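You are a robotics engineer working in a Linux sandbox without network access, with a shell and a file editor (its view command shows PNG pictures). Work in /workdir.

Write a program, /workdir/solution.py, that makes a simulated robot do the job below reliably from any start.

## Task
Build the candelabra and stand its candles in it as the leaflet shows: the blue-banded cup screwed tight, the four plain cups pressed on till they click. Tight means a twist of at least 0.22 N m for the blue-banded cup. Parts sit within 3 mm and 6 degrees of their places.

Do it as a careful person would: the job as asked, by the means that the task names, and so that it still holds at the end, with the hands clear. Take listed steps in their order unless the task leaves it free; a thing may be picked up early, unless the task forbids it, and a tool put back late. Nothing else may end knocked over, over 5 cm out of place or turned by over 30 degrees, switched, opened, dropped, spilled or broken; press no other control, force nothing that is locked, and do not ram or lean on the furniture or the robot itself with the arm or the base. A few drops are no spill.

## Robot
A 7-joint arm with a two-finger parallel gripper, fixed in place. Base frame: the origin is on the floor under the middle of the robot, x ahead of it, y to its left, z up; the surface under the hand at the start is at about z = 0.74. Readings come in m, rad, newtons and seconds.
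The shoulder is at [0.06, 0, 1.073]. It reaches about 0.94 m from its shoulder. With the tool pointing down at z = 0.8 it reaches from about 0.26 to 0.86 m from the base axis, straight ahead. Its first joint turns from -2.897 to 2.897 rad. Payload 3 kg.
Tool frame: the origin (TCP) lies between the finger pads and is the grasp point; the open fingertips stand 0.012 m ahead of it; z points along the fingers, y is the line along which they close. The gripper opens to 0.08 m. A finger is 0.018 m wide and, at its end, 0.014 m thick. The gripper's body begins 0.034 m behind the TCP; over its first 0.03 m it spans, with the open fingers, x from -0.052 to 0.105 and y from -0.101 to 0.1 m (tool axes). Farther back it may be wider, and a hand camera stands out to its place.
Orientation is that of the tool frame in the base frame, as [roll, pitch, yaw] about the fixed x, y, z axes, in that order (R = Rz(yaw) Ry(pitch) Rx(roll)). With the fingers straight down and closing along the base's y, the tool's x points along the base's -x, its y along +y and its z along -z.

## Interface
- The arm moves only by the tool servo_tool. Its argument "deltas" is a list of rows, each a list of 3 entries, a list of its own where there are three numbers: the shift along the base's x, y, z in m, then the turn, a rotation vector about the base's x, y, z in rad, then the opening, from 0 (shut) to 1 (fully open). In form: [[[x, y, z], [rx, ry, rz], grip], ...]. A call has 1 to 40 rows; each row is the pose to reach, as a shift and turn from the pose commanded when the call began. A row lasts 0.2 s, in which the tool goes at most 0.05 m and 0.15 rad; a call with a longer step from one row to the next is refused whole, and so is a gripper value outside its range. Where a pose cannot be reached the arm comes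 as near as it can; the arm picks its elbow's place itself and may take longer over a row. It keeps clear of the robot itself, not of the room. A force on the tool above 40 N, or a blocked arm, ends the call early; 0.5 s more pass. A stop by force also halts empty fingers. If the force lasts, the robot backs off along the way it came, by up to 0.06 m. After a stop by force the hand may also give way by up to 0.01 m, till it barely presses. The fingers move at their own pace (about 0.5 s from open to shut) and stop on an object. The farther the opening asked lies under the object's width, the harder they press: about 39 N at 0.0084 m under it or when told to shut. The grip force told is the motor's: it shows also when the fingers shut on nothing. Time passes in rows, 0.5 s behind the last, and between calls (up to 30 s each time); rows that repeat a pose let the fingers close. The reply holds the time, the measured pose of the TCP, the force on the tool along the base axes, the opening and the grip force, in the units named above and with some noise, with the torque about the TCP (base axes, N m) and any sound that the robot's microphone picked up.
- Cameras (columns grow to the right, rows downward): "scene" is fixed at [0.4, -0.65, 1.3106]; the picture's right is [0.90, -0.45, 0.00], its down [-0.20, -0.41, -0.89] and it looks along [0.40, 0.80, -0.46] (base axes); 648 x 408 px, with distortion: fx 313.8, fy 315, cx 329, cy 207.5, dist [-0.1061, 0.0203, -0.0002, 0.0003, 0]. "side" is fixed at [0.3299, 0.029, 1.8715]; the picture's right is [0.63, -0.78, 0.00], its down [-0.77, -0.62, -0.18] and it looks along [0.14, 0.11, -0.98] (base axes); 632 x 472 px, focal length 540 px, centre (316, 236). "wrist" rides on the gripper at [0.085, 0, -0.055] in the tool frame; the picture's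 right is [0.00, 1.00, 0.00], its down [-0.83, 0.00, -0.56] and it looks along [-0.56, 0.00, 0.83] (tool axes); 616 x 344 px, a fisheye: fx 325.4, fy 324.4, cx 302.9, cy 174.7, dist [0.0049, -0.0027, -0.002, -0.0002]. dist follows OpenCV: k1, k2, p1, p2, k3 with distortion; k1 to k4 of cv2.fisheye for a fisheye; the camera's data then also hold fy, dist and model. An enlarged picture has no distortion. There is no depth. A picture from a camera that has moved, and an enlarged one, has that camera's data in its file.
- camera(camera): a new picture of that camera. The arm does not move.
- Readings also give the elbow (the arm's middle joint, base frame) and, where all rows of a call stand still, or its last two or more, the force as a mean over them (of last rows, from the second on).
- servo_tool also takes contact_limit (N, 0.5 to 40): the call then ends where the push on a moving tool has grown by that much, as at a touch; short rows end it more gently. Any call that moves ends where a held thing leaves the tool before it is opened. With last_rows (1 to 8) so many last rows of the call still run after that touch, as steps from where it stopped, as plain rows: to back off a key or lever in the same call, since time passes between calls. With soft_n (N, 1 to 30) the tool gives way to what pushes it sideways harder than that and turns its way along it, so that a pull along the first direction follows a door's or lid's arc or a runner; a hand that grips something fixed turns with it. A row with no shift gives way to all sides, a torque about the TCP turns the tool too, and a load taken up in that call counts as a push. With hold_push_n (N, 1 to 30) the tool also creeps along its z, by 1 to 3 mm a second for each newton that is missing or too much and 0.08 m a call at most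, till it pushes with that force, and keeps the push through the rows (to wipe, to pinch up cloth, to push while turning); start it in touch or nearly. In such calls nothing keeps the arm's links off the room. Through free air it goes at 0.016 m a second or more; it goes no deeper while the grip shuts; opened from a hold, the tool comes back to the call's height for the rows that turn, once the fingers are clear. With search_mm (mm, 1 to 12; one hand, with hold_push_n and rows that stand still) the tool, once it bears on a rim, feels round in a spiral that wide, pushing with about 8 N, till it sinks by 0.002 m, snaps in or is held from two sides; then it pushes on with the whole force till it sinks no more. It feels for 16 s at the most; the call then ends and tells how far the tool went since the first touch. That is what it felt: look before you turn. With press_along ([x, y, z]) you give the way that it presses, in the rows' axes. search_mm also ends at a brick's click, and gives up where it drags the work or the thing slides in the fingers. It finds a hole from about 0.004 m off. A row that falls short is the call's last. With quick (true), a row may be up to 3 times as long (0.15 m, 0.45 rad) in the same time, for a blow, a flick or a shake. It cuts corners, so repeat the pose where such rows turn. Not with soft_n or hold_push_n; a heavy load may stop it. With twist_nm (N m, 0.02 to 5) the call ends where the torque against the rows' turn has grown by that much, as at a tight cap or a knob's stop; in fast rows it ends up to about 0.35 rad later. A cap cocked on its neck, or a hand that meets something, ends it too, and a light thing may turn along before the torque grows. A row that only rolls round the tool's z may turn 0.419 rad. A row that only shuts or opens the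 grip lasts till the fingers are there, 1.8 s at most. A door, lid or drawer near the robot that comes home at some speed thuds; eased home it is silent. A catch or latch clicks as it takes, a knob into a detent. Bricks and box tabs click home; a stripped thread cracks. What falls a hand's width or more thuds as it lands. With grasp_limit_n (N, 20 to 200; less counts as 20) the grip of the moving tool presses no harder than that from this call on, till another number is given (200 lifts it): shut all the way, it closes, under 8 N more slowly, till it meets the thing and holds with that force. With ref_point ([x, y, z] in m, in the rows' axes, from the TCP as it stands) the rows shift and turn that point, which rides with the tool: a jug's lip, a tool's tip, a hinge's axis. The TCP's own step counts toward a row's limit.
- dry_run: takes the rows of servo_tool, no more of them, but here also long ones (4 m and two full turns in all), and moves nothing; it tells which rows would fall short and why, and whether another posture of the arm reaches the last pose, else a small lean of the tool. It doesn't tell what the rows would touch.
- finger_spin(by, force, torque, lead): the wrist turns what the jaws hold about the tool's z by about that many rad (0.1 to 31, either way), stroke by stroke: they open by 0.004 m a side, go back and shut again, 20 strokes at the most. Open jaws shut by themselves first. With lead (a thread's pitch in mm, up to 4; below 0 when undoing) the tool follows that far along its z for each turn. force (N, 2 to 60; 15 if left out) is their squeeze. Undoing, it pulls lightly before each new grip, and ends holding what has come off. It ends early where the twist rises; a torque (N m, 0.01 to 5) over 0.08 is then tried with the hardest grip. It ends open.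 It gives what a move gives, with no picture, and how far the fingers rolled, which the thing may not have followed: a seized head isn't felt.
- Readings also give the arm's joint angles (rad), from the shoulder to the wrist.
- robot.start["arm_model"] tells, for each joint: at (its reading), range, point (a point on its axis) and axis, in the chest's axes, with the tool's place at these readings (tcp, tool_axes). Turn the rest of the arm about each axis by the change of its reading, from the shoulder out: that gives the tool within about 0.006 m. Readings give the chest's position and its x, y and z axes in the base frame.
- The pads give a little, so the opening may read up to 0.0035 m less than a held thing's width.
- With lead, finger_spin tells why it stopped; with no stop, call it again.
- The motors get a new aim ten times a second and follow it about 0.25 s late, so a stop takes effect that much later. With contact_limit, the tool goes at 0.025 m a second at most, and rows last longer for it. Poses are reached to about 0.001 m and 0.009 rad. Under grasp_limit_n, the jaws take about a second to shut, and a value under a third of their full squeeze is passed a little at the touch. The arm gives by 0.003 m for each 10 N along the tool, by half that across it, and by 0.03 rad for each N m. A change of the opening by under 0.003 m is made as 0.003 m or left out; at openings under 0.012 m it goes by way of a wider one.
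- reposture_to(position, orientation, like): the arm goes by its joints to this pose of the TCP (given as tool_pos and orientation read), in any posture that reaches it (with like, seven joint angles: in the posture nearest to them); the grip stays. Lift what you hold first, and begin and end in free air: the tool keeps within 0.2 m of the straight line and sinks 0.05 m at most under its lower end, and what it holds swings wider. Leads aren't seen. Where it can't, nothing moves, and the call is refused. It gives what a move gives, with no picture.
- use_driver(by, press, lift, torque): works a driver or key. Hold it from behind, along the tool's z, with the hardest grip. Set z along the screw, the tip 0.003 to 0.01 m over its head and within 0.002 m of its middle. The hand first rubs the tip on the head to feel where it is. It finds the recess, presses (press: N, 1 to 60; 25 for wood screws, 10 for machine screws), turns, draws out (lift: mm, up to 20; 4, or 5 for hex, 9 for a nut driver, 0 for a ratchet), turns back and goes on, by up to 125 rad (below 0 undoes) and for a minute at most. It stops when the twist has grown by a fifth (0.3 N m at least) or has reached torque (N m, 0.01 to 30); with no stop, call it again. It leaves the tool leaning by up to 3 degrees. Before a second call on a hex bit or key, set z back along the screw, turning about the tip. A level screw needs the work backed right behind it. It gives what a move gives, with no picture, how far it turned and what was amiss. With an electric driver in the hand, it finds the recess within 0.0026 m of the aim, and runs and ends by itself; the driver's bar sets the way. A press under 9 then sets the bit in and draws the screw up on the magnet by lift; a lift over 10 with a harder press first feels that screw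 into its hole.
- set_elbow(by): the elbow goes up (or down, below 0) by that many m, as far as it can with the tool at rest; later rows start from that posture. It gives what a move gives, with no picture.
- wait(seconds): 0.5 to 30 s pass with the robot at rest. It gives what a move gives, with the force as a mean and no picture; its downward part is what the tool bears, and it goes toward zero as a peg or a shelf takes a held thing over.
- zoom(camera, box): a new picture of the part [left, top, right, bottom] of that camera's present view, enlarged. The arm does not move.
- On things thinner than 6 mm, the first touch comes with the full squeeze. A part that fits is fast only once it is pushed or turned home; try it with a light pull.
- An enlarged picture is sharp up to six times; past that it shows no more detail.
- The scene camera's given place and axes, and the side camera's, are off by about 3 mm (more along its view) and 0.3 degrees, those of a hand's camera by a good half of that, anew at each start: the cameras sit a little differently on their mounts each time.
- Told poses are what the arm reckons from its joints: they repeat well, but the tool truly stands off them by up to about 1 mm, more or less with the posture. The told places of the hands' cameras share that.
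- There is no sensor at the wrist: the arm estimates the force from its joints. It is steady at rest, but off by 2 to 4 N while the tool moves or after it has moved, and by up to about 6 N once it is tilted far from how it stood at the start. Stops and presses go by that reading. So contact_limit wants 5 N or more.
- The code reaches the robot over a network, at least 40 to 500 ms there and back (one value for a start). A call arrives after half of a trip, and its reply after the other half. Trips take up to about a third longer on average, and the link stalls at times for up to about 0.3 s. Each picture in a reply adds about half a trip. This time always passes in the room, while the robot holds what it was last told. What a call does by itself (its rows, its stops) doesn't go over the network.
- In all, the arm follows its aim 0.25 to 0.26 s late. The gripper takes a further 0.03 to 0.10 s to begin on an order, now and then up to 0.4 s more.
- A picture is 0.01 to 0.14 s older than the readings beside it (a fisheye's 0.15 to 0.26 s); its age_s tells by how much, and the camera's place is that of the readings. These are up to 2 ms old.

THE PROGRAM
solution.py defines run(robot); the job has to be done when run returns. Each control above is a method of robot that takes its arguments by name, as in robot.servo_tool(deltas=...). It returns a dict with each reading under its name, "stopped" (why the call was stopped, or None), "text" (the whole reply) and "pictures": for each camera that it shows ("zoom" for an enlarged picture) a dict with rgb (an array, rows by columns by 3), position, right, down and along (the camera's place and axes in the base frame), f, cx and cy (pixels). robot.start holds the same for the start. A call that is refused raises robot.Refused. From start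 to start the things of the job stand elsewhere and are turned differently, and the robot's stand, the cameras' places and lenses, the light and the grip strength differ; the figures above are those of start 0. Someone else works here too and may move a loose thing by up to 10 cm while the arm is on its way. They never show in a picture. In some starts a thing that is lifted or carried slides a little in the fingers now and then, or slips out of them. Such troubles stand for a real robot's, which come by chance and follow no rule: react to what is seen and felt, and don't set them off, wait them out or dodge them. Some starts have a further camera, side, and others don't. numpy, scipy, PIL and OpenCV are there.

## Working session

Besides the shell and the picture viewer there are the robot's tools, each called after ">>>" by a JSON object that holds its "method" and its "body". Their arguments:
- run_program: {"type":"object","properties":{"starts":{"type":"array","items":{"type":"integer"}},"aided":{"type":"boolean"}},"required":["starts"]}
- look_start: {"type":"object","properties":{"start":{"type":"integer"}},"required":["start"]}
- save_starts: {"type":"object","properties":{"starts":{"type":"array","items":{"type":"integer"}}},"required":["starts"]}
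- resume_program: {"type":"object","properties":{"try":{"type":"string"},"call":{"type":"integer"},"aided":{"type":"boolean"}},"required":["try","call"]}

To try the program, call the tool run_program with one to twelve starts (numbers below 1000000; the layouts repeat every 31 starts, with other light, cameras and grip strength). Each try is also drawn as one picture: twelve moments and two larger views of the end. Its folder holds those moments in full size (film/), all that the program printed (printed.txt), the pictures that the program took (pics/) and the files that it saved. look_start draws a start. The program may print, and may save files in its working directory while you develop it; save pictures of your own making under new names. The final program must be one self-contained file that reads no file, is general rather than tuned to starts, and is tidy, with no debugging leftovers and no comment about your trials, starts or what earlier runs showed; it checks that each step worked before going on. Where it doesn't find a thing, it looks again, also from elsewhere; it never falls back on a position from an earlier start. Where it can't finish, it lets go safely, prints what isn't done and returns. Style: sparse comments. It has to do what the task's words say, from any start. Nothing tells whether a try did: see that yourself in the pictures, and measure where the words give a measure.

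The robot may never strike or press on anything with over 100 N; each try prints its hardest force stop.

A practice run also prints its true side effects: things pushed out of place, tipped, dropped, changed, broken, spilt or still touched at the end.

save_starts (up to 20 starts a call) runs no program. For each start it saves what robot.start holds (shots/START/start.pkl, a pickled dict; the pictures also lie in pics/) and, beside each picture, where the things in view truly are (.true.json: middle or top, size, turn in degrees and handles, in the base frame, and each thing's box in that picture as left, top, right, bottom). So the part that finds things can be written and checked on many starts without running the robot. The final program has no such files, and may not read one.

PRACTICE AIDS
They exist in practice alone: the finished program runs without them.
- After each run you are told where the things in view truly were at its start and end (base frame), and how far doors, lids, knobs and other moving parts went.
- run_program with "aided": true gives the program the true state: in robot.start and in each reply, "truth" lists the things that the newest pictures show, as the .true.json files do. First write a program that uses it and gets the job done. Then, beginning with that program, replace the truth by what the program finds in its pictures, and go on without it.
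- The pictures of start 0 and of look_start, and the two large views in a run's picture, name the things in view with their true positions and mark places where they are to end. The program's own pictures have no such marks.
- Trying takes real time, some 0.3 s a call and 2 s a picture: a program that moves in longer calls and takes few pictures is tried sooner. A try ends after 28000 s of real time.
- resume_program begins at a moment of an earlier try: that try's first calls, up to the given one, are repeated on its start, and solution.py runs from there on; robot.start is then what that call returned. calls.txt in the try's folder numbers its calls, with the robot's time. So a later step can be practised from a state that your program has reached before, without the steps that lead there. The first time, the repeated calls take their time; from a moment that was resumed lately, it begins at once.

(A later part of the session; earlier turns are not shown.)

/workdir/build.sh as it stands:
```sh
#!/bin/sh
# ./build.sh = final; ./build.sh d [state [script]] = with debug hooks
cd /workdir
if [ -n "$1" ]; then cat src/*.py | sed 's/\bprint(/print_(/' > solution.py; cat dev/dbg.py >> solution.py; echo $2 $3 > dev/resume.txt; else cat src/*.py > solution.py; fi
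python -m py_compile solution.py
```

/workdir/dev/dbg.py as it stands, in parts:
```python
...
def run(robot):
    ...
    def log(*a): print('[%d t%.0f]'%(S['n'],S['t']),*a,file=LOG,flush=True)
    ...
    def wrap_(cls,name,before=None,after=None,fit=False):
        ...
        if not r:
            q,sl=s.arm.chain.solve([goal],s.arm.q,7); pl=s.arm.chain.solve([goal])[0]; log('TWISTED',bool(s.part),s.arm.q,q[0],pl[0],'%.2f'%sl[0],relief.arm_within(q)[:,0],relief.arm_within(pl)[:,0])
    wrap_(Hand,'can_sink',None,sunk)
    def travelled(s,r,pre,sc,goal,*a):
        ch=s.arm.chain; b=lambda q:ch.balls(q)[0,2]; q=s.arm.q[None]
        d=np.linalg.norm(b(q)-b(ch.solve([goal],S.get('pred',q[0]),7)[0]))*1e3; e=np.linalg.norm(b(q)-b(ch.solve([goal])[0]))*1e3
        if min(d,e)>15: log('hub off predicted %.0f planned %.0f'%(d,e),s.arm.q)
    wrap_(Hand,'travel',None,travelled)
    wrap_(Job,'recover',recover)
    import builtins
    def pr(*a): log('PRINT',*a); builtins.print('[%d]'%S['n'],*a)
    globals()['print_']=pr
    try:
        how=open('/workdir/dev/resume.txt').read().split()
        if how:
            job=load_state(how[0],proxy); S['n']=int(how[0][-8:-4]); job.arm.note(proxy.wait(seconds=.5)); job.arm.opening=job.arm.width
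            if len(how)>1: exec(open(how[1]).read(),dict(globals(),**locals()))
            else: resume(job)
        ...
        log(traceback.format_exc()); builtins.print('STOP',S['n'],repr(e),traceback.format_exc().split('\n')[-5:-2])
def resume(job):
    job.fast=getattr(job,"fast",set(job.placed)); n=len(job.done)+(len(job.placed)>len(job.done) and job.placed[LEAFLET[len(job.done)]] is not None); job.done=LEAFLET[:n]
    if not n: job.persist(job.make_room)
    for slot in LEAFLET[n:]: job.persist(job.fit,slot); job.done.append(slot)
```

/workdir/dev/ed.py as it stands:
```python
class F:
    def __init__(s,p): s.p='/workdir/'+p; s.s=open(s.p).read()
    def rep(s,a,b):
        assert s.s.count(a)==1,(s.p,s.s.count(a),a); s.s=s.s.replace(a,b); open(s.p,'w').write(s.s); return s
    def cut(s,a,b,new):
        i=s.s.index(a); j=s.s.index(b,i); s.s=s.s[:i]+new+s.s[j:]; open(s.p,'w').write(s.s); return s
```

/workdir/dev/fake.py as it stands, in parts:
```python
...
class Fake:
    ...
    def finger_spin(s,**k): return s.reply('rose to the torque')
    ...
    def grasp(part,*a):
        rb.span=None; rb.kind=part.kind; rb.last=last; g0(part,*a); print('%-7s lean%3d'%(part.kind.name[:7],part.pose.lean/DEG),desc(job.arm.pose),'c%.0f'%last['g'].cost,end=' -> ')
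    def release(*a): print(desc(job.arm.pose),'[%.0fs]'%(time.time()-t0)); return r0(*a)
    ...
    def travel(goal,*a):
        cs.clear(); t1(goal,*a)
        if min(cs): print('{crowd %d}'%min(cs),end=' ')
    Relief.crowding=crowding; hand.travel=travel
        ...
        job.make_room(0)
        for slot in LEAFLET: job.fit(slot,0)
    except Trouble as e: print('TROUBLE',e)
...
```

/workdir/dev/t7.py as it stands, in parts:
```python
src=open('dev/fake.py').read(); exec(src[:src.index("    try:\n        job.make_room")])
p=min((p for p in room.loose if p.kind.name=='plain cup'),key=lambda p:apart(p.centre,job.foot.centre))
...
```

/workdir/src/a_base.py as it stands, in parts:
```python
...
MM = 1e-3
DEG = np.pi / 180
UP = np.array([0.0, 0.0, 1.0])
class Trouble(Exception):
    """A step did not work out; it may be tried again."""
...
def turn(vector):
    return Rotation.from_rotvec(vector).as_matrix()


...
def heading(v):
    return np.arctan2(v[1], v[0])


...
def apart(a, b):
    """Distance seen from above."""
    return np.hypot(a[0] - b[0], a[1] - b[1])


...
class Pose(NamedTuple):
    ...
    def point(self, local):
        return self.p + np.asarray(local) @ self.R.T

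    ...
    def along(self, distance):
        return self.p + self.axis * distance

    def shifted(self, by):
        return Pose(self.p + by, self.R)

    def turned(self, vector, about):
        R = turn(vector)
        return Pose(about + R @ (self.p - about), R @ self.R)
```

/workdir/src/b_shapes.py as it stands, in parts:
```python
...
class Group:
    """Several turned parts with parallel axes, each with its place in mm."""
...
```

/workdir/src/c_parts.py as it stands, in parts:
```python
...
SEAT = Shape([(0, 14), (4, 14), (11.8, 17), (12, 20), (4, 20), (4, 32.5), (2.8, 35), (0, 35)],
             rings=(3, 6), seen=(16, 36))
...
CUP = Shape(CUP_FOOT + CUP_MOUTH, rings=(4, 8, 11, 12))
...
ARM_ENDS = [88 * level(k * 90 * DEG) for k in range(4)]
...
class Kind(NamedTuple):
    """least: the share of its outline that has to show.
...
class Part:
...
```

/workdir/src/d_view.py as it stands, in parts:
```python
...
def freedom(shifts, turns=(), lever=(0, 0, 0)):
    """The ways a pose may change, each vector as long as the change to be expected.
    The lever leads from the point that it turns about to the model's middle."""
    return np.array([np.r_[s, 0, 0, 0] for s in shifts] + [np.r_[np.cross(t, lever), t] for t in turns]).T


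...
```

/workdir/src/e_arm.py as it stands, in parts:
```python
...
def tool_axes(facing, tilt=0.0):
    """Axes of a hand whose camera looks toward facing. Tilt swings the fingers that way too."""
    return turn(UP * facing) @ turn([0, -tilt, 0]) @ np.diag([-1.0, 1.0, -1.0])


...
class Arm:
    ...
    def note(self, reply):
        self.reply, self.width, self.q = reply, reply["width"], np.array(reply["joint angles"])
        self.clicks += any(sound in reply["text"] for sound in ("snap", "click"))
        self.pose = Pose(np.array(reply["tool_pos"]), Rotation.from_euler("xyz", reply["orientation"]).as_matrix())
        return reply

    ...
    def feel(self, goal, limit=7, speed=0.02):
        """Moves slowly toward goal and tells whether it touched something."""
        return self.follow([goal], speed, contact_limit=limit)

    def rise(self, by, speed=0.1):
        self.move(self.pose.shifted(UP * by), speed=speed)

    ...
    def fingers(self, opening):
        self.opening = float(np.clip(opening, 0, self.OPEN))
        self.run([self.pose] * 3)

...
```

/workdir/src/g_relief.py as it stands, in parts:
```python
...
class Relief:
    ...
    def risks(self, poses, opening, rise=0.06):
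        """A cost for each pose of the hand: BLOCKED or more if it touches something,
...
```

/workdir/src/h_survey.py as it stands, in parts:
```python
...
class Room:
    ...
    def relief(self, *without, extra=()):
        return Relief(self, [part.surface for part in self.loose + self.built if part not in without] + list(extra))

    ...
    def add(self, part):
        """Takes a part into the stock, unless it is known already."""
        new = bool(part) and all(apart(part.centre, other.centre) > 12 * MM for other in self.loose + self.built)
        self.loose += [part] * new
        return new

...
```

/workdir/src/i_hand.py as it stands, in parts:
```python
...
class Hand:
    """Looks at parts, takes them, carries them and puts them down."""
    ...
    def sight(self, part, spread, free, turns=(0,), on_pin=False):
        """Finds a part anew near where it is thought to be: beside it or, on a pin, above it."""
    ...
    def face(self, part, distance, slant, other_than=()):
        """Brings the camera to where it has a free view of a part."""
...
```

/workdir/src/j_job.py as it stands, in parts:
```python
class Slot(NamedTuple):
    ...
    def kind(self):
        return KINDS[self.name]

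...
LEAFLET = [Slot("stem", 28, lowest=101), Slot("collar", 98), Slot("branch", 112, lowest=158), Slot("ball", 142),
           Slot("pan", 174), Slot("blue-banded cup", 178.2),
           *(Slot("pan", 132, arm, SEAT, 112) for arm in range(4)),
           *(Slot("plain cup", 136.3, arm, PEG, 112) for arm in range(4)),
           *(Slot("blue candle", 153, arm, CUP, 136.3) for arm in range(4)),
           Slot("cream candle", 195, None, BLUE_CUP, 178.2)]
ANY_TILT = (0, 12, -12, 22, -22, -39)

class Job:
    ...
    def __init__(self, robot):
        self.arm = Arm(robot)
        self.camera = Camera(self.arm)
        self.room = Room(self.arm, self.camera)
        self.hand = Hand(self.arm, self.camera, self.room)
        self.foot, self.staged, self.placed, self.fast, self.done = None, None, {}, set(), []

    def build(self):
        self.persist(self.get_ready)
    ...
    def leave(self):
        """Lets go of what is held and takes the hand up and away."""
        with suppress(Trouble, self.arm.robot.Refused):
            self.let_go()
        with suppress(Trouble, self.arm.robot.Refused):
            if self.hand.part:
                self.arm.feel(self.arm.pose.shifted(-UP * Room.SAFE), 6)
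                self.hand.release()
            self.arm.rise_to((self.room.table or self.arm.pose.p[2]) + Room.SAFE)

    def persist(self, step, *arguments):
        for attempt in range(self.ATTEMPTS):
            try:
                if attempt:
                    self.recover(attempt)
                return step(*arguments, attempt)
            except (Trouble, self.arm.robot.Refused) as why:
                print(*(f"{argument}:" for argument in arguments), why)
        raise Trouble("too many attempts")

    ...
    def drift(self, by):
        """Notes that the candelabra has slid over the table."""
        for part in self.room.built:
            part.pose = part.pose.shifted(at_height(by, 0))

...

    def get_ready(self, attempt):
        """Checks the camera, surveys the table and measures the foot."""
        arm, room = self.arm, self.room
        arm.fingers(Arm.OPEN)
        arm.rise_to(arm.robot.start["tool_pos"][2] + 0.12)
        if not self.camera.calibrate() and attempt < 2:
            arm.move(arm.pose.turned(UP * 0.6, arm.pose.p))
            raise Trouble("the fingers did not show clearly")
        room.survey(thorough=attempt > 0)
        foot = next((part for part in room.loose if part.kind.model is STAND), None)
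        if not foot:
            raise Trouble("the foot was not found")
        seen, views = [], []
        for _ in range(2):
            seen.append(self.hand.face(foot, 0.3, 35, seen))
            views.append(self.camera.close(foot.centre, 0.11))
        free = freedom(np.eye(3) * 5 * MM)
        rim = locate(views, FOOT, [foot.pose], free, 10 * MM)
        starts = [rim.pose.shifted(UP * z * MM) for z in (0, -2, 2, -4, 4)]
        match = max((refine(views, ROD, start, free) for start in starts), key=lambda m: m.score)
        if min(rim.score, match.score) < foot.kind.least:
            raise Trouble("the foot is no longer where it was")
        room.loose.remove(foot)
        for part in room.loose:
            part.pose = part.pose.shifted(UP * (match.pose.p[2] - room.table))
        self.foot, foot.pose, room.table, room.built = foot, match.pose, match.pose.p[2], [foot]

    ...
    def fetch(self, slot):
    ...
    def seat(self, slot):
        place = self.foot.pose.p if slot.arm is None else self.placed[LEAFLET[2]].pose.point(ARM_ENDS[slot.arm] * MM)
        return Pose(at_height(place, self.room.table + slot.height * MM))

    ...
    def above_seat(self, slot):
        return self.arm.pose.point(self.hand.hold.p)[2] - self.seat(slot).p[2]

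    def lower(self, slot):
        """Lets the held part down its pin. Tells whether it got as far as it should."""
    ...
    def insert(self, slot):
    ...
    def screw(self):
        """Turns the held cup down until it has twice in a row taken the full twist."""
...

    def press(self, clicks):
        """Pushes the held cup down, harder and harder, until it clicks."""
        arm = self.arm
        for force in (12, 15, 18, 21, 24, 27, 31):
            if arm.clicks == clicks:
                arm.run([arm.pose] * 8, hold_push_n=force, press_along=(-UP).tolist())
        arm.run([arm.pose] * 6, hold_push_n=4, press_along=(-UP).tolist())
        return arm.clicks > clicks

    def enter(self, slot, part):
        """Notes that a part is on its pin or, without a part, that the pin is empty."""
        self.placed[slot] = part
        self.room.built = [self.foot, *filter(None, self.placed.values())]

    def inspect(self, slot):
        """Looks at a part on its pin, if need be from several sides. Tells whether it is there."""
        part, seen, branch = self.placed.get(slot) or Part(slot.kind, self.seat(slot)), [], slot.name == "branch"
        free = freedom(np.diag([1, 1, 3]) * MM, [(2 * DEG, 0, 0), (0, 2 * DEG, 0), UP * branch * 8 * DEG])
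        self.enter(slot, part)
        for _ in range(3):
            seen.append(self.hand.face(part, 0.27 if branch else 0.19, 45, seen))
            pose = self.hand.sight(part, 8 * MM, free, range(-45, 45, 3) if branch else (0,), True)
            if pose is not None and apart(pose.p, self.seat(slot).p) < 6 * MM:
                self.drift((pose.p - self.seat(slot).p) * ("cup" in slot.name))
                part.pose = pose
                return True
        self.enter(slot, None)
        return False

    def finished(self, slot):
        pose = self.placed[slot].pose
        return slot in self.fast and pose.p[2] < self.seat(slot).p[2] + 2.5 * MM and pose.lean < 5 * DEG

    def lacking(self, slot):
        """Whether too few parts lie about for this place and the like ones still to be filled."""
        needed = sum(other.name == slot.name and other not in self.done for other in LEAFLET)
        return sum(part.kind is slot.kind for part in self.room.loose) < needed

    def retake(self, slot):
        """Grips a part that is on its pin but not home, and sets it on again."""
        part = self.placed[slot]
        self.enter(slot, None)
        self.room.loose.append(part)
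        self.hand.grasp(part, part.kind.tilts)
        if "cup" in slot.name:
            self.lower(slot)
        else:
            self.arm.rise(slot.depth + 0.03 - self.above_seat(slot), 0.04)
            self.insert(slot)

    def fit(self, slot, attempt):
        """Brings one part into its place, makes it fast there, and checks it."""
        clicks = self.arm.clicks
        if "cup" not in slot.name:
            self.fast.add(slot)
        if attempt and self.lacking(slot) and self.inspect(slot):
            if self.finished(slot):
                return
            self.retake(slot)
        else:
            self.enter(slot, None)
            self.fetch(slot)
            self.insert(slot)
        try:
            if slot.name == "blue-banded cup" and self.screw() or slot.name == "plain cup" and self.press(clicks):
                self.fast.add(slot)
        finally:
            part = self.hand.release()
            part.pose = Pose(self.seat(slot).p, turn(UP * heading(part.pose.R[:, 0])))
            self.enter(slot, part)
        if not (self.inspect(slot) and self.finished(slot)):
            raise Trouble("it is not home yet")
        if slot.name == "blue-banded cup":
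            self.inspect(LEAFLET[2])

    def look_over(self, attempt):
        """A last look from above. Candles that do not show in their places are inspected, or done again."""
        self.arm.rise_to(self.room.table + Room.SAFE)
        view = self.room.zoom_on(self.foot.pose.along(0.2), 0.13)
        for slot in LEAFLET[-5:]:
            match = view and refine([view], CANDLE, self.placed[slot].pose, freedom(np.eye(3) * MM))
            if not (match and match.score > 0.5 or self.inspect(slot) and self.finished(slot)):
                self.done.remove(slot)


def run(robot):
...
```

```bash
cd /workdir && python - <<'E'
import sys; sys.path.insert(0,'dev')
from ed import F
f=F('src/j_job.py')
f.rep('''ANY_TILT = (''','''BRANCH_SLOT = LEAFLET[2]
ANY_TILT = (''').rep("self.placed[LEAFLET[2]].pose.point(ARM_ENDS","self.placed[BRANCH_SLOT].pose.point(ARM_ENDS")
f.rep('''        self.foot, self.staged, self.placed, self.fast, self.done = None, None, {}, set(), []
''','''        self.foot, self.staged, self.placed, self.fast, self.done = None, None, {}, set(), []
        self.faults = Trouble, robot.Refused, ValueError, IndexError
''').rep("except (Trouble, self.arm.robot.Refused) as why:","except self.faults as why:")
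s=open(f.p).read().replace("suppress(Trouble, self.arm.robot.Refused)","suppress(*self.faults)"); open(f.p,'w').write(s); f=F('src/j_job.py')
f.rep('''    def get_ready(''','''    def follow_arms(self):
        """Finds how the branch is turned, from its ends and what they carry."""
        branch, seen = self.placed[BRANCH_SLOT], []
        tops = {slot.arm: (slot.kind.model, slot.height - BRANCH_SLOT.height) for slot in self.done}
        ends = [(*tops.get(arm, (SEAT, 0)), end) for arm, end in enumerate(ARM_ENDS)]
        crown = Part(Kind("branch", Group(*((shape, end + UP * z) for shape, z, end in ends)), "", 0.42), branch.pose)
        free = freedom(np.diag([2, 2, 1]) * MM, [UP * 8 * DEG])
        for _ in range(3):
            seen.append(self.hand.face(crown, 0.3, 25, seen))
            pose = self.hand.sight(crown, 6 * MM, free, range(-45, 45, 2))
            if pose is not None:
                by = UP * heading(branch.pose.R.T @ pose.R[:, 0])
                for part in self.room.built:
                    part.pose = part.pose.turned(by, branch.pose.p)
                return
        raise Trouble("the branch's arms do not show")

    def get_ready(''')
f.cut('''    def press(self''','''    def enter(''','''    def press(self):
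        """Pushes down, harder and harder, until there is a click."""
        arm, clicks = self.arm, self.arm.clicks
        for force in (12, 15, 18, 21, 24, 27, 31):
            if arm.clicks == clicks:
                arm.run([arm.pose] * 8, hold_push_n=force, press_along=(-UP).tolist())
        arm.run([arm.pose] * 6, hold_push_n=4, press_along=(-UP).tolist())

    def press_rim(self, slot):
        """Presses a cup home with the fingertips on its rim."""
        arm, hand, cup = self.arm, self.hand, self.placed[slot]
        poses = [Pose(cup.pose.along(CUP.height + 12 * MM), tool_axes(a * DEG)) for a in range(0, 360, 15)]
        pose = poses[hand.risks(self.room.relief(cup), poses, 14 * MM).argmin()]
        hand.travel(pose.shifted(UP * Hand.HOVER))
        arm.fingers(14 * MM)
        if arm.feel(pose.shifted(-UP * 4 * MM), 6, 0.015):
            self.press()
            self.fast.add(slot)
        arm.rise(Hand.HOVER)

''')
f.cut('''    def inspect(''','''    def lacking(''','''    def inspect(self, slot):
        """Looks at a part on its pin, if need be from several sides. Tells whether it is there."""
        part, seen, branch = self.placed.get(slot) or Part(slot.kind, self.seat(slot)), [], slot.name == "branch"
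        free = freedom(np.diag([1, 1, 3]) * MM, [(2 * DEG, 0, 0), (0, 2 * DEG, 0), UP * branch * 8 * DEG])
        self.enter(slot, part)
        for _ in range(3):
            seen.append(self.hand.face(part, 0.27 if branch else 0.19, 45, seen))
            pose = self.hand.sight(part, 8 * MM, free, range(-45, 45, 3) if branch else (0,), True)
            if pose is not None and apart(pose.p, self.seat(slot).p) < 6 * MM:
                self.drift((pose.p - self.seat(slot).p) * ("cup" in slot.name))
                part.pose = pose
                return True
        return False

    def seated(self, slot):
        pose = self.placed[slot].pose
        return pose.p[2] < self.seat(slot).p[2] + 2.5 * MM and pose.lean < 5 * DEG

    def finished(self, slot):
        return self.seated(slot) and (slot in self.fast or "cup" not in slot.name)

''')
f.cut('''    def retake(''','''    def look_over''','''    def retake(self, slot):
        """Grips a part that is on its pin but not home, and sets it on again."""
        arm, part = self.arm, self.placed[slot]
        self.enter(slot, None)
        self.room.loose.append(part)
        self.hand.grasp(part, part.kind.tilts)
        if slot.name == "blue-banded cup" and slot in self.fast:
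            self.unscrew()
        elif "cup" in slot.name:
            return self.lower(slot)
        self.fast.discard(slot)
        arm.rise(slot.depth + 0.03 - self.above_seat(slot), 0.04)
        self.insert(slot)

    def fasten(self, slot):
        """Screws or presses the held part home, if it is a cup, and lets go of it."""
        clicks = self.arm.clicks
        try:
            if slot.name == "blue-banded cup" and self.screw():
                self.fast.add(slot)
            if slot.name == "plain cup":
                self.press()
        finally:
            if slot.name == "plain cup" and self.arm.clicks > clicks:
                self.fast.add(slot)
            part = self.hand.part
            self.enter(slot, part)
            self.hand.release()
            part.pose = Pose(self.seat(slot).p, turn(UP * heading(part.pose.R[:, 0])))

    def fit(self, slot, attempt):
        """Brings one part into its place, makes it fast there, and checks it."""
        if slot.arm is not None and (attempt or self.done[-1].name == "blue-banded cup"):
            self.follow_arms()
        if not (attempt and self.lacking(slot) and self.inspect(slot)):
            self.enter(slot, None)
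            self.fast.discard(slot)
            self.fetch(slot)
            self.insert(slot)
            self.fasten(slot)
        elif self.finished(slot):
            return
        elif slot.name == "plain cup" and self.seated(slot):
            self.press_rim(slot)
        else:
            self.retake(slot)
            self.fasten(slot)
        if not (self.inspect(slot) and self.finished(slot)):
            raise Trouble("it is not home yet")

''')
f.rep('''    def press(self):''','''    def unscrew(self):
        for _ in range(3):
            self.arm.note(self.arm.robot.finger_spin(by=-12, force=30, torque=0.6, lead=-1.25))
            if self.arm.width < self.hand.part.kind.span * MM + 3 * MM:
                return
        self.hand.release()
        raise Trouble("the cup does not come off")

    def press(self):''')
f=F('dev/dbg.py')
f.rep("    def pr(*a): log('PRINT',*a);","    def pr(*a):\n        if isinstance(a[-1],Exception) and not isinstance(a[-1],Trouble): log(traceback.format_exc())\n        log('PRINT',*a);")
f.rep("    wrap_(Job,'recover',recover)","    wrap_(Job,'recover',recover)\n    wrap_(Job,'follow_arms',lambda s:s.placed[BRANCH_SLOT].pose,lambda s,r,pre,sc:log('follow_arms %.1f'%(heading(pre.R.T@s.placed[BRANCH_SLOT].pose.R[:,0])/DEG)))")
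f.cut("def resume(job):","    for slot in LEAFLET[n:]",'''def prepare(job):
    job.faults=(Trouble,job.arm.robot.Refused,ValueError,IndexError)
    n=len(job.done)+(len(job.done)<19 and job.placed.get(LEAFLET[len(job.done)]) is not None); job.done=LEAFLET[:n]; return n
def resume(job):
    n=prepare(job)
    if not n: job.persist(job.make_room)
''')
s=open('dev/dbg.py').read().rstrip('\n')+"\n    job.persist(job.look_over); job.leave()\n"; open('dev/dbg.py','w').write(s)
F('dev/fake.py').rep("for slot in LEAFLET: job.fit(slot,0)","for slot in LEAFLET: job.fit(slot,0); job.done.append(slot)").rep("if min(cs):","if min(cs,default=1):").rep("%min(cs),","%min(cs,default=-1),")
E
cat dev/mkroom.py; ./build.sh d; time python dev/fake.py 1 | tail -32
```

```text
exec(open('dev/ld.py').read()); exec(open('dev/state.py').read())
for s in map(int,sys.argv[2:]):
    arm,cam,vs,zs=replay(sys.argv[1],s); room=Room(arm,cam); room.table=.74; room.chart(vs,.74)
    def zoom_on(point,radius):
        off=[np.linalg.norm(np.cross(point-v.eye,v.camera.axis)) for v in zs]
        return zs[np.argmin(off)] if min(off)<.02 else None
    room.zoom_on=zoom_on; room.take_stock(False); del room.zoom_on; room.arm=room.camera=None
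    from collections import Counter
    print(s,dict(Counter(p.kind.name for p in room.loose))); dump_state(room,f'dev/cache/room_{s}.pkl')
== start 1
plain c lean 87 (543,487,17) f51 t0 c11 -> (428,652,17) f30 t0 [5s]
plain c lean 87 (545,366,17) f3 t-11 c6 -> (311,704,17) f0 t-12 [8s]
ball    lean  0 (421,177,20) f0 t-11 c6 -> (444,552,19) f21 t-11 [17s]
stem    lean  0 (797,-30,48) f89 t-39 c0 -> (455,300,101) f97 t-39 [20s]
collar  lean  0 (356,208,17) f-59 t-39 c9 -> (457,296,113) f-53 t-38 [24s]
branch  lean  0 (645,54,42) f-43 t0 c0 -> (456,298,158) f-53 t0 [28s]
ball    lean  0 (444,552,20) f-30 t0 c0 -> (456,298,160) f-28 t0 [32s]
pan     lean  0 (149,438,31) f-14 t0 c1 -> (456,298,183) f-8 t0 [38s]
blue-ba lean  0 (232,573,37) f29 t0 c0 -> (456,298,204) f36 t0 [42s]
pan     lean  0 (234,465,31) f75 t0 c1 -> (543,285,141) f30 t0 [49s]
pan     lean  0 (298,404,31) f75 t0 c1 -> (468,385,141) f43 t0 [55s]
pan     lean  0 (212,378,31) f75 t0 c5 -> (369,310,141) f30 t0 [60s]
pan     lean  0 (275,317,31) f29 t0 c9 -> (443,211,141) f43 t0 [65s]
plain c lean 87 (431,646,17) f120 t29 c8 -> (690,33,25) f140 t-57 [76s]
plain c lean  0 (692,32,27) f135 t0 c1 -> (543,285,161) f137 t0 [79s]
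plain c lean 87 (311,704,17) f180 t0 c0 -> (687,30,17) f-160 t0 [89s]
plain c lean 87 (685,29,17) f19 t30 c1 -> (693,30,25) f-59 t-57 [93s]
plain c lean  0 (692,32,27) f-59 t0 c1 -> (468,385,161) f-57 t0 [96s]
plain c lean 86 (308,603,23) f126 t0 c10 -> (688,35,23) f140 t0 [105s]
plain c lean 87 (687,36,17) f-39 t29 c1 -> (693,30,25) f-60 t-57 [109s]
plain c lean  0 (692,32,27) f-59 t0 c1 -> (369,310,161) f-49 t0 [112s]
plain c lean 87 (167,597,23) f-113 t0 c15 -> (691,27,23) f-100 t0 [116s]
plain c lean 87 (690,25,17) f79 t29 c1 -> (690,33,25) f140 t-57 [120s]
plain c lean  0 (692,32,27) f135 t0 c1 -> (443,211,161) f117 t0 [123s]
blue ca lean  0 (806,191,86) f135 t0 c0 -> (543,285,231) f135 t0 [129s]
blue ca lean  0 (765,225,86) f135 t0 c0 -> (468,385,231) f133 t0 [134s]
blue ca lean  0 (724,259,86) f134 t0 c3 -> (369,310,231) f135 t0 [139s]
blue ca lean  0 (642,327,86) f180 t11 c6 -> (444,211,231) f178 t11 [143s]
cream c lean  0 (684,293,86) f180 t11 c4 -> (456,298,273) f-173 t11 [147s]
sim 706 calls 408
real	2m28.191s
user	2m22.684s
sys	0m3.461s
```

```bash
cd /workdir && python - <<'E'
import sys; sys.path.insert(0,'dev')
from ed import F
f=F('src/j_job.py')
f.rep('''                return
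        raise Trouble("the branch's arms do not show")
''','''                return
''').rep("if not (attempt and self.lacking(slot) and self.inspect(slot)):","if not (attempt and (self.placed.get(slot) or self.lacking(slot)) and self.inspect(slot)):")
E
./build.sh d
```

```text
(no output)
```

>>> {"method": "run_program", "body": {"starts": [4,6,7,8,9,10,11,12], "aided": true}}

```text
start 4: the program ran to its end; ended at 2044 s after 811 calls; force stops 0; side effects: none; picture: runs/031_start4/film.png
truly, at the start (base frame, m): candelabra foot middle [0.577, 0.355, 0.834], turned -47.0 degrees; china stem middle [0.722, -0.09, 0.775], turned -51.0 degrees; brass collar middle [0.425, 0.313, 0.747], turned -119.0 degrees; four-armed branch middle [0.664, 0.085, 0.765], turned 144.0 degrees; china ball middle [0.494, 0.237, 0.756], turned -179.0 degrees; drip pan middle [0.211, 0.511, 0.765], turned -45.0 degrees; blue taper candle middle [0.796, 0.21, 0.796], turned -49.0 degrees; drip pan middle [0.272, 0.449, 0.765], turned -45.0 degrees; blue taper candle middle [0.83, 0.17, 0.796], turned -49.0 degrees; drip pan middle [0.334, 0.387, 0.765], turned -45.0 degrees; blue taper candle middle [0.865, 0.13, 0.796], turned -49.0 degrees; drip pan middle [0.296, 0.535, 0.765], turned -45.0 degrees; blue taper candle middle [0.726, 0.29, 0.796], turned -49.0 degrees; drip pan middle [0.359, 0.473, 0.765], turned -45.0 degrees; cream taper candle middle [0.761, 0.25, 0.796], turned -49.0 degrees; plain brass cup middle [0.19, 0.438, 0.754], turned 8.0 degrees
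truly, at the end (base frame, m): candelabra foot middle [0.577, 0.355, 0.834], turned -46.0 degrees; china stem middle [0.577, 0.355, 0.803], turned -31.0 degrees; brass collar middle [0.578, 0.355, 0.845], turned -114.0 degrees; four-armed branch middle [0.578, 0.355, 0.861], turned 170.0 degrees; china ball middle [0.577, 0.355, 0.898], turned -179.0 degrees; drip pan middle [0.491, 0.37, 0.877], turned -64.0 degrees; blue taper candle middle [0.593, 0.442, 0.943], turned -55.0 degrees; drip pan middle [0.593, 0.441, 0.877], turned -81.0 degrees; blue taper candle middle [0.491, 0.371, 0.943], turned -54.0 degrees; drip pan middle [0.578, 0.355, 0.919], turned -40.0 degrees; blue taper candle middle [0.664, 0.339, 0.943], turned -50.0 degrees; drip pan middle [0.664, 0.339, 0.877], turned -53.0 degrees; blue taper candle middle [0.562, 0.268, 0.943], turned -51.0 degrees; drip pan middle [0.562, 0.268, 0.877], turned -8.0 degrees; cream taper candle middle [0.577, 0.355, 0.985], turned -45.0 degrees; plain brass cup middle [0.491, 0.37, 0.895], turned 42.0 degrees
[235] branch in the middle: the part slipped out of the fingers
[386] pan on arm 4: the part slipped out of the fingers
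[423] plain cup on arm 1: the part slipped out of the fingers
[684] plain cup on arm 4: the part slipped out of the fingers
[811] The candelabra is built and its candles stand.

start 6: the program did not end by itself; ended at 627 s after 360 calls; force stops 0; side effects: none; picture: runs/031_start6/film.png
truly, at the start (base frame, m): candelabra foot middle [0.6, 0.462, 0.834], turned 105.0 degrees; china stem middle [0.766, 0.006, 0.775], turned 0.0 degrees; brass collar middle [0.425, 0.405, 0.747], turned -71.0 degrees; four-armed branch middle [0.637, 0.149, 0.765], turned -156.0 degrees; china ball middle [0.468, 0.345, 0.756], turned 47.0 degrees; drip pan middle [0.179, 0.594, 0.765], turned -45.0 degrees; blue taper candle middle [0.8, 0.242, 0.796], turned -47.0 degrees; drip pan middle [0.24, 0.532, 0.765], turned -45.0 degrees; blue taper candle middle [0.836, 0.203, 0.796], turned -47.0 degrees; drip pan middle [0.301, 0.47, 0.765], turned -45.0 degrees; blue taper candle middle [0.872, 0.164, 0.796], turned -47.0 degrees; drip pan middle [0.264, 0.618, 0.765], turned -45.0 degrees; blue taper candle middle [0.728, 0.321, 0.796], turned -47.0 degrees; drip pan middle [0.326, 0.555, 0.765], turned -45.0 degrees; cream taper candle middle [0.764, 0.282, 0.796], turned -47.0 degrees; plain brass cup middle [0.293, 0.677, 0.762], turned 150.0 degrees
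truly, at the end (base frame, m): candelabra foot middle [0.6, 0.462, 0.834], turned 105.0 degrees; china stem middle [0.766, 0.006, 0.775], turned 0.0 degrees; brass collar middle [0.425, 0.405, 0.747], turned -71.0 degrees; four-armed branch middle [0.637, 0.149, 0.765], turned -156.0 degrees; china ball middle [0.468, 0.345, 0.756], turned 47.0 degrees; drip pan middle [0.179, 0.594, 0.765], turned -45.0 degrees; blue taper candle middle [0.8, 0.242, 0.796], turned -47.0 degrees; drip pan middle [0.24, 0.532, 0.765], turned -45.0 degrees; blue taper candle middle [0.836, 0.203, 0.796], turned -47.0 degrees; drip pan middle [0.301, 0.47, 0.765], turned -45.0 degrees; blue taper candle middle [0.872, 0.164, 0.796], turned -47.0 degrees; drip pan middle [0.264, 0.618, 0.765], turned -45.0 degrees; blue taper candle middle [0.728, 0.321, 0.796], turned -47.0 degrees; drip pan middle [0.326, 0.555, 0.765], turned -45.0 degrees; cream taper candle middle [0.764, 0.282, 0.796], turned -47.0 degrees; plain brass cup middle [0.293, 0.677, 0.762], turned 150.0 degrees
[186] the part slipped out of the fingers
[201] the fingers missed the plain cup
[329] the fingers missed the plain cup

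start 7: the program ran to its end; ended at 2653 s after 1415 calls; force stops 0; side effects: none; picture: runs/031_start7/film.png
truly, at the start (base frame, m): candelabra foot middle [0.506, 0.34, 0.834], turned -115.0 degrees; china stem middle [0.69, -0.086, 0.775], turned -89.0 degrees; brass collar middle [0.119, 0.399, 0.747], turned -65.0 degrees; four-armed branch middle [0.585, 0.12, 0.765], turned -52.0 degrees; china ball middle [0.325, 0.278, 0.756], turned -44.0 degrees; drip pan middle [0.139, 0.504, 0.765], turned -44.0 degrees; blue taper candle middle [0.759, 0.171, 0.796], turned -43.0 degrees; drip pan middle [0.201, 0.443, 0.765], turned -44.0 degrees; blue taper candle middle [0.798, 0.135, 0.796], turned -43.0 degrees; drip pan middle [0.264, 0.382, 0.765], turned -44.0 degrees; blue taper candle middle [0.837, 0.099, 0.796], turned -43.0 degrees; drip pan middle [0.224, 0.529, 0.765], turned -44.0 degrees; blue taper candle middle [0.682, 0.243, 0.796], turned -43.0 degrees; drip pan middle [0.287, 0.468, 0.765], turned -44.0 degrees; cream taper candle middle [0.72, 0.207, 0.796], turned -43.0 degrees; plain brass cup middle [0.36, 0.647, 0.754], turned 146.0 degrees
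truly, at the end (base frame, m): candelabra foot middle [0.507, 0.34, 0.834], turned -115.0 degrees; china stem middle [0.506, 0.34, 0.803], turned -82.0 degrees; brass collar middle [0.507, 0.34, 0.845], turned -59.0 degrees; four-armed branch middle [0.507, 0.341, 0.861], turned -8.0 degrees; china ball middle [0.507, 0.34, 0.898], turned -74.0 degrees; drip pan middle [0.507, 0.341, 0.919], turned -38.0 degrees; blue taper candle middle [0.759, 0.171, 0.796], turned -43.0 degrees; drip pan middle [0.42, 0.353, 0.877], turned -90.0 degrees; blue taper candle middle [0.798, 0.135, 0.796], turned -43.0 degrees; drip pan middle [0.594, 0.329, 0.877], turned -73.0 degrees; blue taper candle middle [0.837, 0.099, 0.796], turned -43.0 degrees; drip pan middle [0.519, 0.428, 0.877], turned -31.0 degrees; blue taper candle middle [0.682, 0.243, 0.796], turned -43.0 degrees; drip pan middle [0.496, 0.253, 0.877], turned -29.0 degrees; cream taper candle middle [0.72, 0.207, 0.796], turned -43.0 degrees; plain brass cup middle [0.495, 0.253, 0.895], turned -166.0 degrees
[509] plain cup on arm 4: the plain cup cannot be gripped
[602] plain cup on arm 4: the plain cup cannot be gripped
[713] plain cup on arm 4: the plain cup cannot be gripped
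[836] plain cup on arm 4: the plain cup cannot be gripped
[947] plain cup on arm 4: the plain cup cannot be gripped
[1064] plain cup on arm 4: the plain cup cannot be gripped
[1169] plain cup on arm 4: the plain cup cannot be gripped
[1293] plain cup on arm 4: no plain cup was found
[1413] plain cup on arm 4: the plain cup cannot be gripped
[1413] Giving up: too many attempts
[1415] Not done: plain cup on arm 4, blue candle on arm 1, blue candle on arm 2, blue candle on arm 3, blue candle on arm 4, cream candle in the middle

start 8: the program ran to its end; ended at 1857 s after 793 calls; force stops 0; side effects: none; picture: runs/031_start8/film.png
truly, at the start (base frame, m): candelabra foot middle [0.511, 0.325, 0.834], turned -59.0 degrees; china stem middle [0.691, -0.036, 0.775], turned -141.0 degrees; brass collar middle [0.6, 0.391, 0.747], turned -44.0 degrees; four-armed branch middle [0.586, 0.111, 0.765], turned 129.0 degrees; china ball middle [0.372, 0.24, 0.756], turned 142.0 degrees; drip pan middle [0.14, 0.511, 0.765], turned -45.0 degrees; blue taper candle middle [0.765, 0.225, 0.796], turned -47.0 degrees; drip pan middle [0.201, 0.449, 0.765], turned -45.0 degrees; blue taper candle middle [0.801, 0.186, 0.796], turned -47.0 degrees; drip pan middle [0.263, 0.388, 0.765], turned -45.0 degrees; blue taper candle middle [0.837, 0.147, 0.796], turned -47.0 degrees; drip pan middle [0.225, 0.535, 0.765], turned -45.0 degrees; blue taper candle middle [0.693, 0.303, 0.796], turned -47.0 degrees; drip pan middle [0.288, 0.473, 0.765], turned -45.0 degrees; cream taper candle middle [0.729, 0.264, 0.796], turned -47.0 degrees; plain brass cup middle [0.114, 0.439, 0.754], turned -140.0 degrees
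truly, at the end (base frame, m): candelabra foot middle [0.511, 0.325, 0.834], turned -59.0 degrees; china stem middle [0.51, 0.326, 0.803], turned -136.0 degrees; brass collar middle [0.51, 0.326, 0.845], turned 21.0 degrees; four-armed branch middle [0.511, 0.326, 0.861], turned 171.0 degrees; china ball middle [0.511, 0.325, 0.898], turned 71.0 degrees; drip pan middle [0.424, 0.34, 0.877], turned -92.0 degrees; blue taper candle middle [0.497, 0.239, 0.943], turned -49.0 degrees; drip pan middle [0.497, 0.239, 0.877], turned -1.0 degrees; blue taper candle middle [0.524, 0.413, 0.943], turned -36.0 degrees; drip pan middle [0.598, 0.312, 0.877], turned -60.0 degrees; blue taper candle middle [0.598, 0.312, 0.943], turned -47.0 degrees; drip pan middle [0.524, 0.412, 0.877], turned -79.0 degrees; blue taper candle middle [0.424, 0.339, 0.943], turned -49.0 degrees; drip pan middle [0.51, 0.326, 0.919], turned -39.0 degrees; cream taper candle middle [0.511, 0.325, 0.985], turned -86.0 degrees; plain brass cup middle [0.598, 0.312, 0.895], turned -134.0 degrees
[269] ball in the middle: the ball does not go on
[793] The candelabra is built and its candles stand.

start 9: the program did not end by itself; ended at 78 s after 69 calls; force stops 0; side effects: none; picture: runs/031_start9/film.png
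truly, at the start (base frame, m): candelabra foot middle [0.358, 0.235, 0.834], turned 144.0 degrees; china stem middle [0.663, -0.024, 0.775], turned -33.0 degrees; brass collar middle [0.459, 0.408, 0.747], turned -167.0 degrees; four-armed branch middle [0.541, 0.088, 0.765], turned 0.0 degrees; china ball middle [0.232, 0.278, 0.756], turned -85.0 degrees; drip pan middle [0.044, 0.503, 0.765], turned -36.0 degrees; blue taper candle middle [0.68, 0.209, 0.796], turned -37.0 degrees; drip pan middle [0.114, 0.452, 0.765], turned -36.0 degrees; blue taper candle middle [0.722, 0.177, 0.796], turned -37.0 degrees; drip pan middle [0.184, 0.401, 0.765], turned -36.0 degrees; blue taper candle middle [0.764, 0.145, 0.796], turned -37.0 degrees; drip pan middle [0.125, 0.541, 0.765], turned -36.0 degrees; blue taper candle middle [0.595, 0.274, 0.796], turned -37.0 degrees; drip pan middle [0.196, 0.489, 0.765], turned -36.0 degrees; cream taper candle middle [0.637, 0.241, 0.796], turned -37.0 degrees; plain brass cup middle [0.335, 0.446, 0.754], turned 116.0 degrees
truly, at the end (base frame, m): china stem middle [0.663, -0.024, 0.775], turned -33.0 degrees; four-armed branch middle [0.541, 0.088, 0.765], turned 0.0 degrees; china ball middle [0.232, 0.278, 0.756], turned -85.0 degrees; drip pan middle [0.044, 0.503, 0.765], turned -36.0 degrees; blue taper candle middle [0.68, 0.209, 0.796], turned -37.0 degrees; drip pan middle [0.114, 0.452, 0.765], turned -36.0 degrees; blue taper candle middle [0.722, 0.177, 0.796], turned -37.0 degrees; drip pan middle [0.184, 0.401, 0.765], turned -36.0 degrees; blue taper candle middle [0.764, 0.145, 0.796], turned -37.0 degrees; drip pan middle [0.125, 0.541, 0.765], turned -36.0 degrees; blue taper candle middle [0.595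, 0.274, 0.796], turned -37.0 degrees; drip pan middle [0.196, 0.489, 0.765], turned -36.0 degrees; cream taper candle middle [0.637, 0.241, 0.796], turned -37.0 degrees; plain brass cup middle [0.335, 0.446, 0.754], turned 116.0 degrees; plain brass cup middle [0.018, 0.45, 0.754], turned -75.0 degrees; plain brass cup middle [0.304, 0.615, 0.754], turned -168.0 degrees

start 10: the program ran to its end; ended at 2468 s after 1424 calls; force stops 0; side effects: none; picture: runs/031_start10/film.png
truly, at the start (base frame, m): candelabra foot middle [0.406, 0.504, 0.834], turned -125.0 degrees; china stem middle [0.647, 0.169, 0.775], turned -58.0 degrees; brass collar middle [0.072, 0.567, 0.747], turned 157.0 degrees; four-armed branch middle [0.504, 0.276, 0.765], turned 3.0 degrees; china ball middle [0.24, 0.49, 0.756], turned -15.0 degrees; drip pan middle [0.054, 0.719, 0.765], turned -47.0 degrees; blue taper candle middle [0.67, 0.409, 0.796], turned -48.0 degrees; drip pan middle [0.114, 0.655, 0.765], turned -47.0 degrees; blue taper candle middle [0.705, 0.37, 0.796], turned -48.0 degrees; drip pan middle [0.173, 0.592, 0.765], turned -47.0 degrees; blue taper candle middle [0.74, 0.33, 0.796], turned -48.0 degrees; drip pan middle [0.141, 0.741, 0.765], turned -47.0 degrees; blue taper candle middle [0.6, 0.489, 0.796], turned -48.0 degrees; drip pan middle [0.201, 0.677, 0.765], turned -47.0 degrees; cream taper candle middle [0.635, 0.449, 0.796], turned -48.0 degrees; plain brass cup middle [0.339, 0.623, 0.754], turned 122.0 degrees
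truly, at the end (base frame, m): candelabra foot middle [0.406, 0.504, 0.834], turned -126.0 degrees; china stem middle [0.405, 0.504, 0.803], turned -64.0 degrees; brass collar middle [0.406, 0.504, 0.845], turned 136.0 degrees; four-armed branch middle [0.406, 0.504, 0.861], turned 9.0 degrees; china ball middle [0.405, 0.503, 0.898], turned -9.0 degrees; drip pan middle [0.421, 0.417, 0.877], turned -16.0 degrees; blue taper candle middle [0.67, 0.409, 0.796], turned -48.0 degrees; drip pan middle [0.32, 0.49, 0.877], turned -90.0 degrees; blue taper candle middle [0.705, 0.37, 0.796], turned -48.0 degrees; drip pan middle [0.406, 0.504, 0.919], turned -60.0 degrees; blue taper candle middle [0.74, 0.33, 0.796], turned -48.0 degrees; drip pan middle [0.392, 0.592, 0.877], turned -32.0 degrees; blue taper candle middle [0.6, 0.489, 0.796], turned -48.0 degrees; drip pan middle [0.492, 0.519, 0.877], turned -27.0 degrees; cream taper candle middle [0.635, 0.449, 0.796], turned -48.0 degrees; plain brass cup middle [0.392, 0.591, 0.895], turned 45.0 degrees
[320] blue-banded cup in the middle: the part slipped out of the fingers
[410] pan on arm 2: the part slipped out of the fingers
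[591] plain cup on arm 4: the plain cup cannot be gripped
[669] plain cup on arm 4: the plain cup cannot be gripped
[774] plain cup on arm 4: the plain cup cannot be gripped
[876] plain cup on arm 4: the plain cup cannot be gripped
[975] plain cup on arm 4: the plain cup cannot be gripped
[1083] plain cup on arm 4: the plain cup cannot be gripped
[1203] plain cup on arm 4: the plain cup cannot be gripped
[1314] plain cup on arm 4: the plain cup cannot be gripped
[1422] plain cup on arm 4: the plain cup cannot be gripped
[1422] Giving up: too many attempts
[1424] Not done: plain cup on arm 4, blue candle on arm 1, blue candle on arm 2, blue candle on arm 3, blue candle on arm 4, cream candle in the middle

start 11: the program did not end by itself; ended at 1261 s after 803 calls; force stops 0; side effects: none; picture: runs/031_start11/film.png
truly, at the start (base frame, m): candelabra foot middle [0.528, 0.374, 0.834], turned 61.0 degrees; china stem middle [0.915, 0.267, 0.775], turned -99.0 degrees; brass collar middle [0.334, 0.234, 0.747], turned 180.0 degrees; four-armed branch middle [0.605, 0.077, 0.765], turned 104.0 degrees; china ball middle [0.443, 0.239, 0.756], turned -165.0 degrees; drip pan middle [0.127, 0.528, 0.765], turned -46.0 degrees; blue taper candle middle [0.773, 0.183, 0.796], turned -43.0 degrees; drip pan middle [0.188, 0.466, 0.765], turned -46.0 degrees; blue taper candle middle [0.812, 0.146, 0.796], turned -43.0 degrees; drip pan middle [0.249, 0.404, 0.765], turned -46.0 degrees; blue taper candle middle [0.85, 0.11, 0.796], turned -43.0 degrees; drip pan middle [0.213, 0.552, 0.765], turned -46.0 degrees; blue taper candle middle [0.696, 0.256, 0.796], turned -43.0 degrees; drip pan middle [0.274, 0.489, 0.765], turned -46.0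 degrees; cream taper candle middle [0.735, 0.219, 0.796], turned -43.0 degrees; plain brass cup middle [0.201, 0.351, 0.754], turned 177.0 degrees
truly, at the end (base frame, m): candelabra foot middle [0.528, 0.374, 0.834], turned 61.0 degrees; china stem middle [0.915, 0.267, 0.775], turned -99.0 degrees; brass collar middle [0.334, 0.234, 0.747], turned 180.0 degrees; four-armed branch middle [0.605, 0.077, 0.765], turned 104.0 degrees; china ball middle [0.443, 0.239, 0.756], turned -165.0 degrees; drip pan middle [0.127, 0.528, 0.765], turned -46.0 degrees; blue taper candle middle [0.773, 0.183, 0.796], turned -43.0 degrees; drip pan middle [0.188, 0.466, 0.765], turned -46.0 degrees; blue taper candle middle [0.812, 0.146, 0.796], turned -43.0 degrees; drip pan middle [0.249, 0.404, 0.765], turned -46.0 degrees; blue taper candle middle [0.85, 0.11, 0.796], turned -43.0 degrees; drip pan middle [0.213, 0.552, 0.765], turned -46.0 degrees; blue taper candle middle [0.696, 0.256, 0.796], turned -43.0 degrees; drip pan middle [0.274, 0.489, 0.765], turned -46.0 degrees; cream taper candle middle [0.735, 0.219, 0.796], turned -43.0 degrees; plain brass cup middle [0.201, 0.351, 0.754], turned 177.0 degrees
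[164] stem in the middle: no stem was found
[260] stem in the middle: no stem was found
[389] stem in the middle: no stem was found
[504] stem in the middle: no stem was found
[613] stem in the middle: no stem was found
[734] stem in the middle: no stem was found

start 12: the program ran to its end; ended at 2950 s after 1533 calls; force stops 0; side effects: none; picture: runs/031_start12/film.png
truly, at the start (base frame, m): candelabra foot middle [0.478, 0.445, 0.834], turned -59.0 degrees; china stem middle [0.831, 0.216, 0.775], turned -15.0 degrees; brass collar middle [0.423, 0.338, 0.747], turned -1.0 degrees; four-armed branch middle [0.576, 0.124, 0.765], turned 0.0 degrees; china ball middle [0.453, 0.26, 0.756], turned -116.0 degrees; drip pan middle [0.09, 0.593, 0.765], turned -44.0 degrees; blue taper candle middle [0.725, 0.209, 0.796], turned -45.0 degrees; drip pan middle [0.153, 0.533, 0.765], turned -44.0 degrees; blue taper candle middle [0.762, 0.171, 0.796], turned -45.0 degrees; drip pan middle [0.215, 0.473, 0.765], turned -44.0 degrees; blue taper candle middle [0.8, 0.134, 0.796], turned -45.0 degrees; drip pan middle [0.175, 0.62, 0.765], turned -44.0 degrees; blue taper candle middle [0.65, 0.284, 0.796], turned -45.0 degrees; drip pan middle [0.238, 0.559, 0.765], turned -44.0 degrees; cream taper candle middle [0.687, 0.246, 0.796], turned -45.0 degrees; plain brass cup middle [0.336, 0.393, 0.754], turned -159.0 degrees
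truly, at the end (base frame, m): candelabra foot middle [0.479, 0.444, 0.834], turned -59.0 degrees; china stem middle [0.479, 0.445, 0.803], turned -100.0 degrees; brass collar middle [0.48, 0.444, 0.845], turned -6.0 degrees; four-armed branch middle [0.479, 0.444, 0.861], turned 91.0 degrees; china ball middle [0.479, 0.445, 0.898], turned -121.0 degrees; drip pan middle [0.477, 0.533, 0.877], turned -52.0 degrees; blue taper candle middle [0.725, 0.209, 0.796], turned -45.0 degrees; drip pan middle [0.481, 0.357, 0.877], turned -79.0 degrees; blue taper candle middle [0.762, 0.171, 0.796], turned -45.0 degrees; drip pan middle [0.391, 0.443, 0.877], turned -6.0 degrees; blue taper candle middle [0.8, 0.134, 0.796], turned -45.0 degrees; drip pan middle [0.479, 0.445, 0.919], turned -47.0 degrees; blue taper candle middle [0.65, 0.284, 0.796], turned -45.0 degrees; drip pan middle [0.567, 0.447, 0.877], turned -33.0 degrees; cream taper candle middle [0.687, 0.246, 0.796], turned -45.0 degrees; plain brass cup middle [0.391, 0.442, 0.895], turned -134.0 degrees
[541] plain cup on arm 4: the plain cup cannot be gripped
[649] plain cup on arm 4: the plain cup cannot be gripped
[775] plain cup on arm 4: the plain cup cannot be gripped
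[889] plain cup on arm 4: the plain cup cannot be gripped
[1021] plain cup on arm 4: the plain cup cannot be gripped
[1156] plain cup on arm 4: the plain cup cannot be gripped
[1279] plain cup on arm 4: the plain cup cannot be gripped
[1411] plain cup on arm 4: the plain cup cannot be gripped
[1531] plain cup on arm 4: the plain cup cannot be gripped
[1531] Giving up: too many attempts
[1533] Not done: plain cup on arm 4, blue candle on arm 1, blue candle on arm 2, blue candle on arm 3, blue candle on arm 4, cream candle in the middle
```

```bash
cd /workdir
for s in 6 9 11; do echo == $s; tail -3 runs/031_start$s/printed.txt | cut -c1-300; tail -2 runs/031_start$s/log.txt | cut -c1-200; done; free -m; cat /sys/fs/cgroup/memory.events /sys/fs/cgroup/memory.max /sys/fs/cgroup/memory.peak 2>/dev/null; dmesg 2>/dev/null | tail -5; df -h /workdir | tail -1; du -sh runs
```

```text
== 6
[186] the part slipped out of the fingers
[201] the fingers missed the plain cup
[329] the fingers missed the plain cup
[329 t580] RECOVER (3,) w51.2 (455.5 593.5 79.6) f26 t-0
[334 t587] follow_foot 0.7935126 [0. 0. 0.]
== 9
== 11
[504] stem in the middle: no stem was found
[613] stem in the middle: no stem was found
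[734] stem in the middle: no stem was found
[734 t1183] RECOVER (6,) w79.9 (558.3 403.1 162.7) f-140 t11
[739 t1191] follow_foot 0.8634259 [0. 0. 0.]
               total        used        free      shared  buff/cache   available
Mem:            3984         295        3760          13         104        3689
Swap:              0           0           0
/dev/vda        252G  6.9G   75G   9% /
5.3G	runs
```

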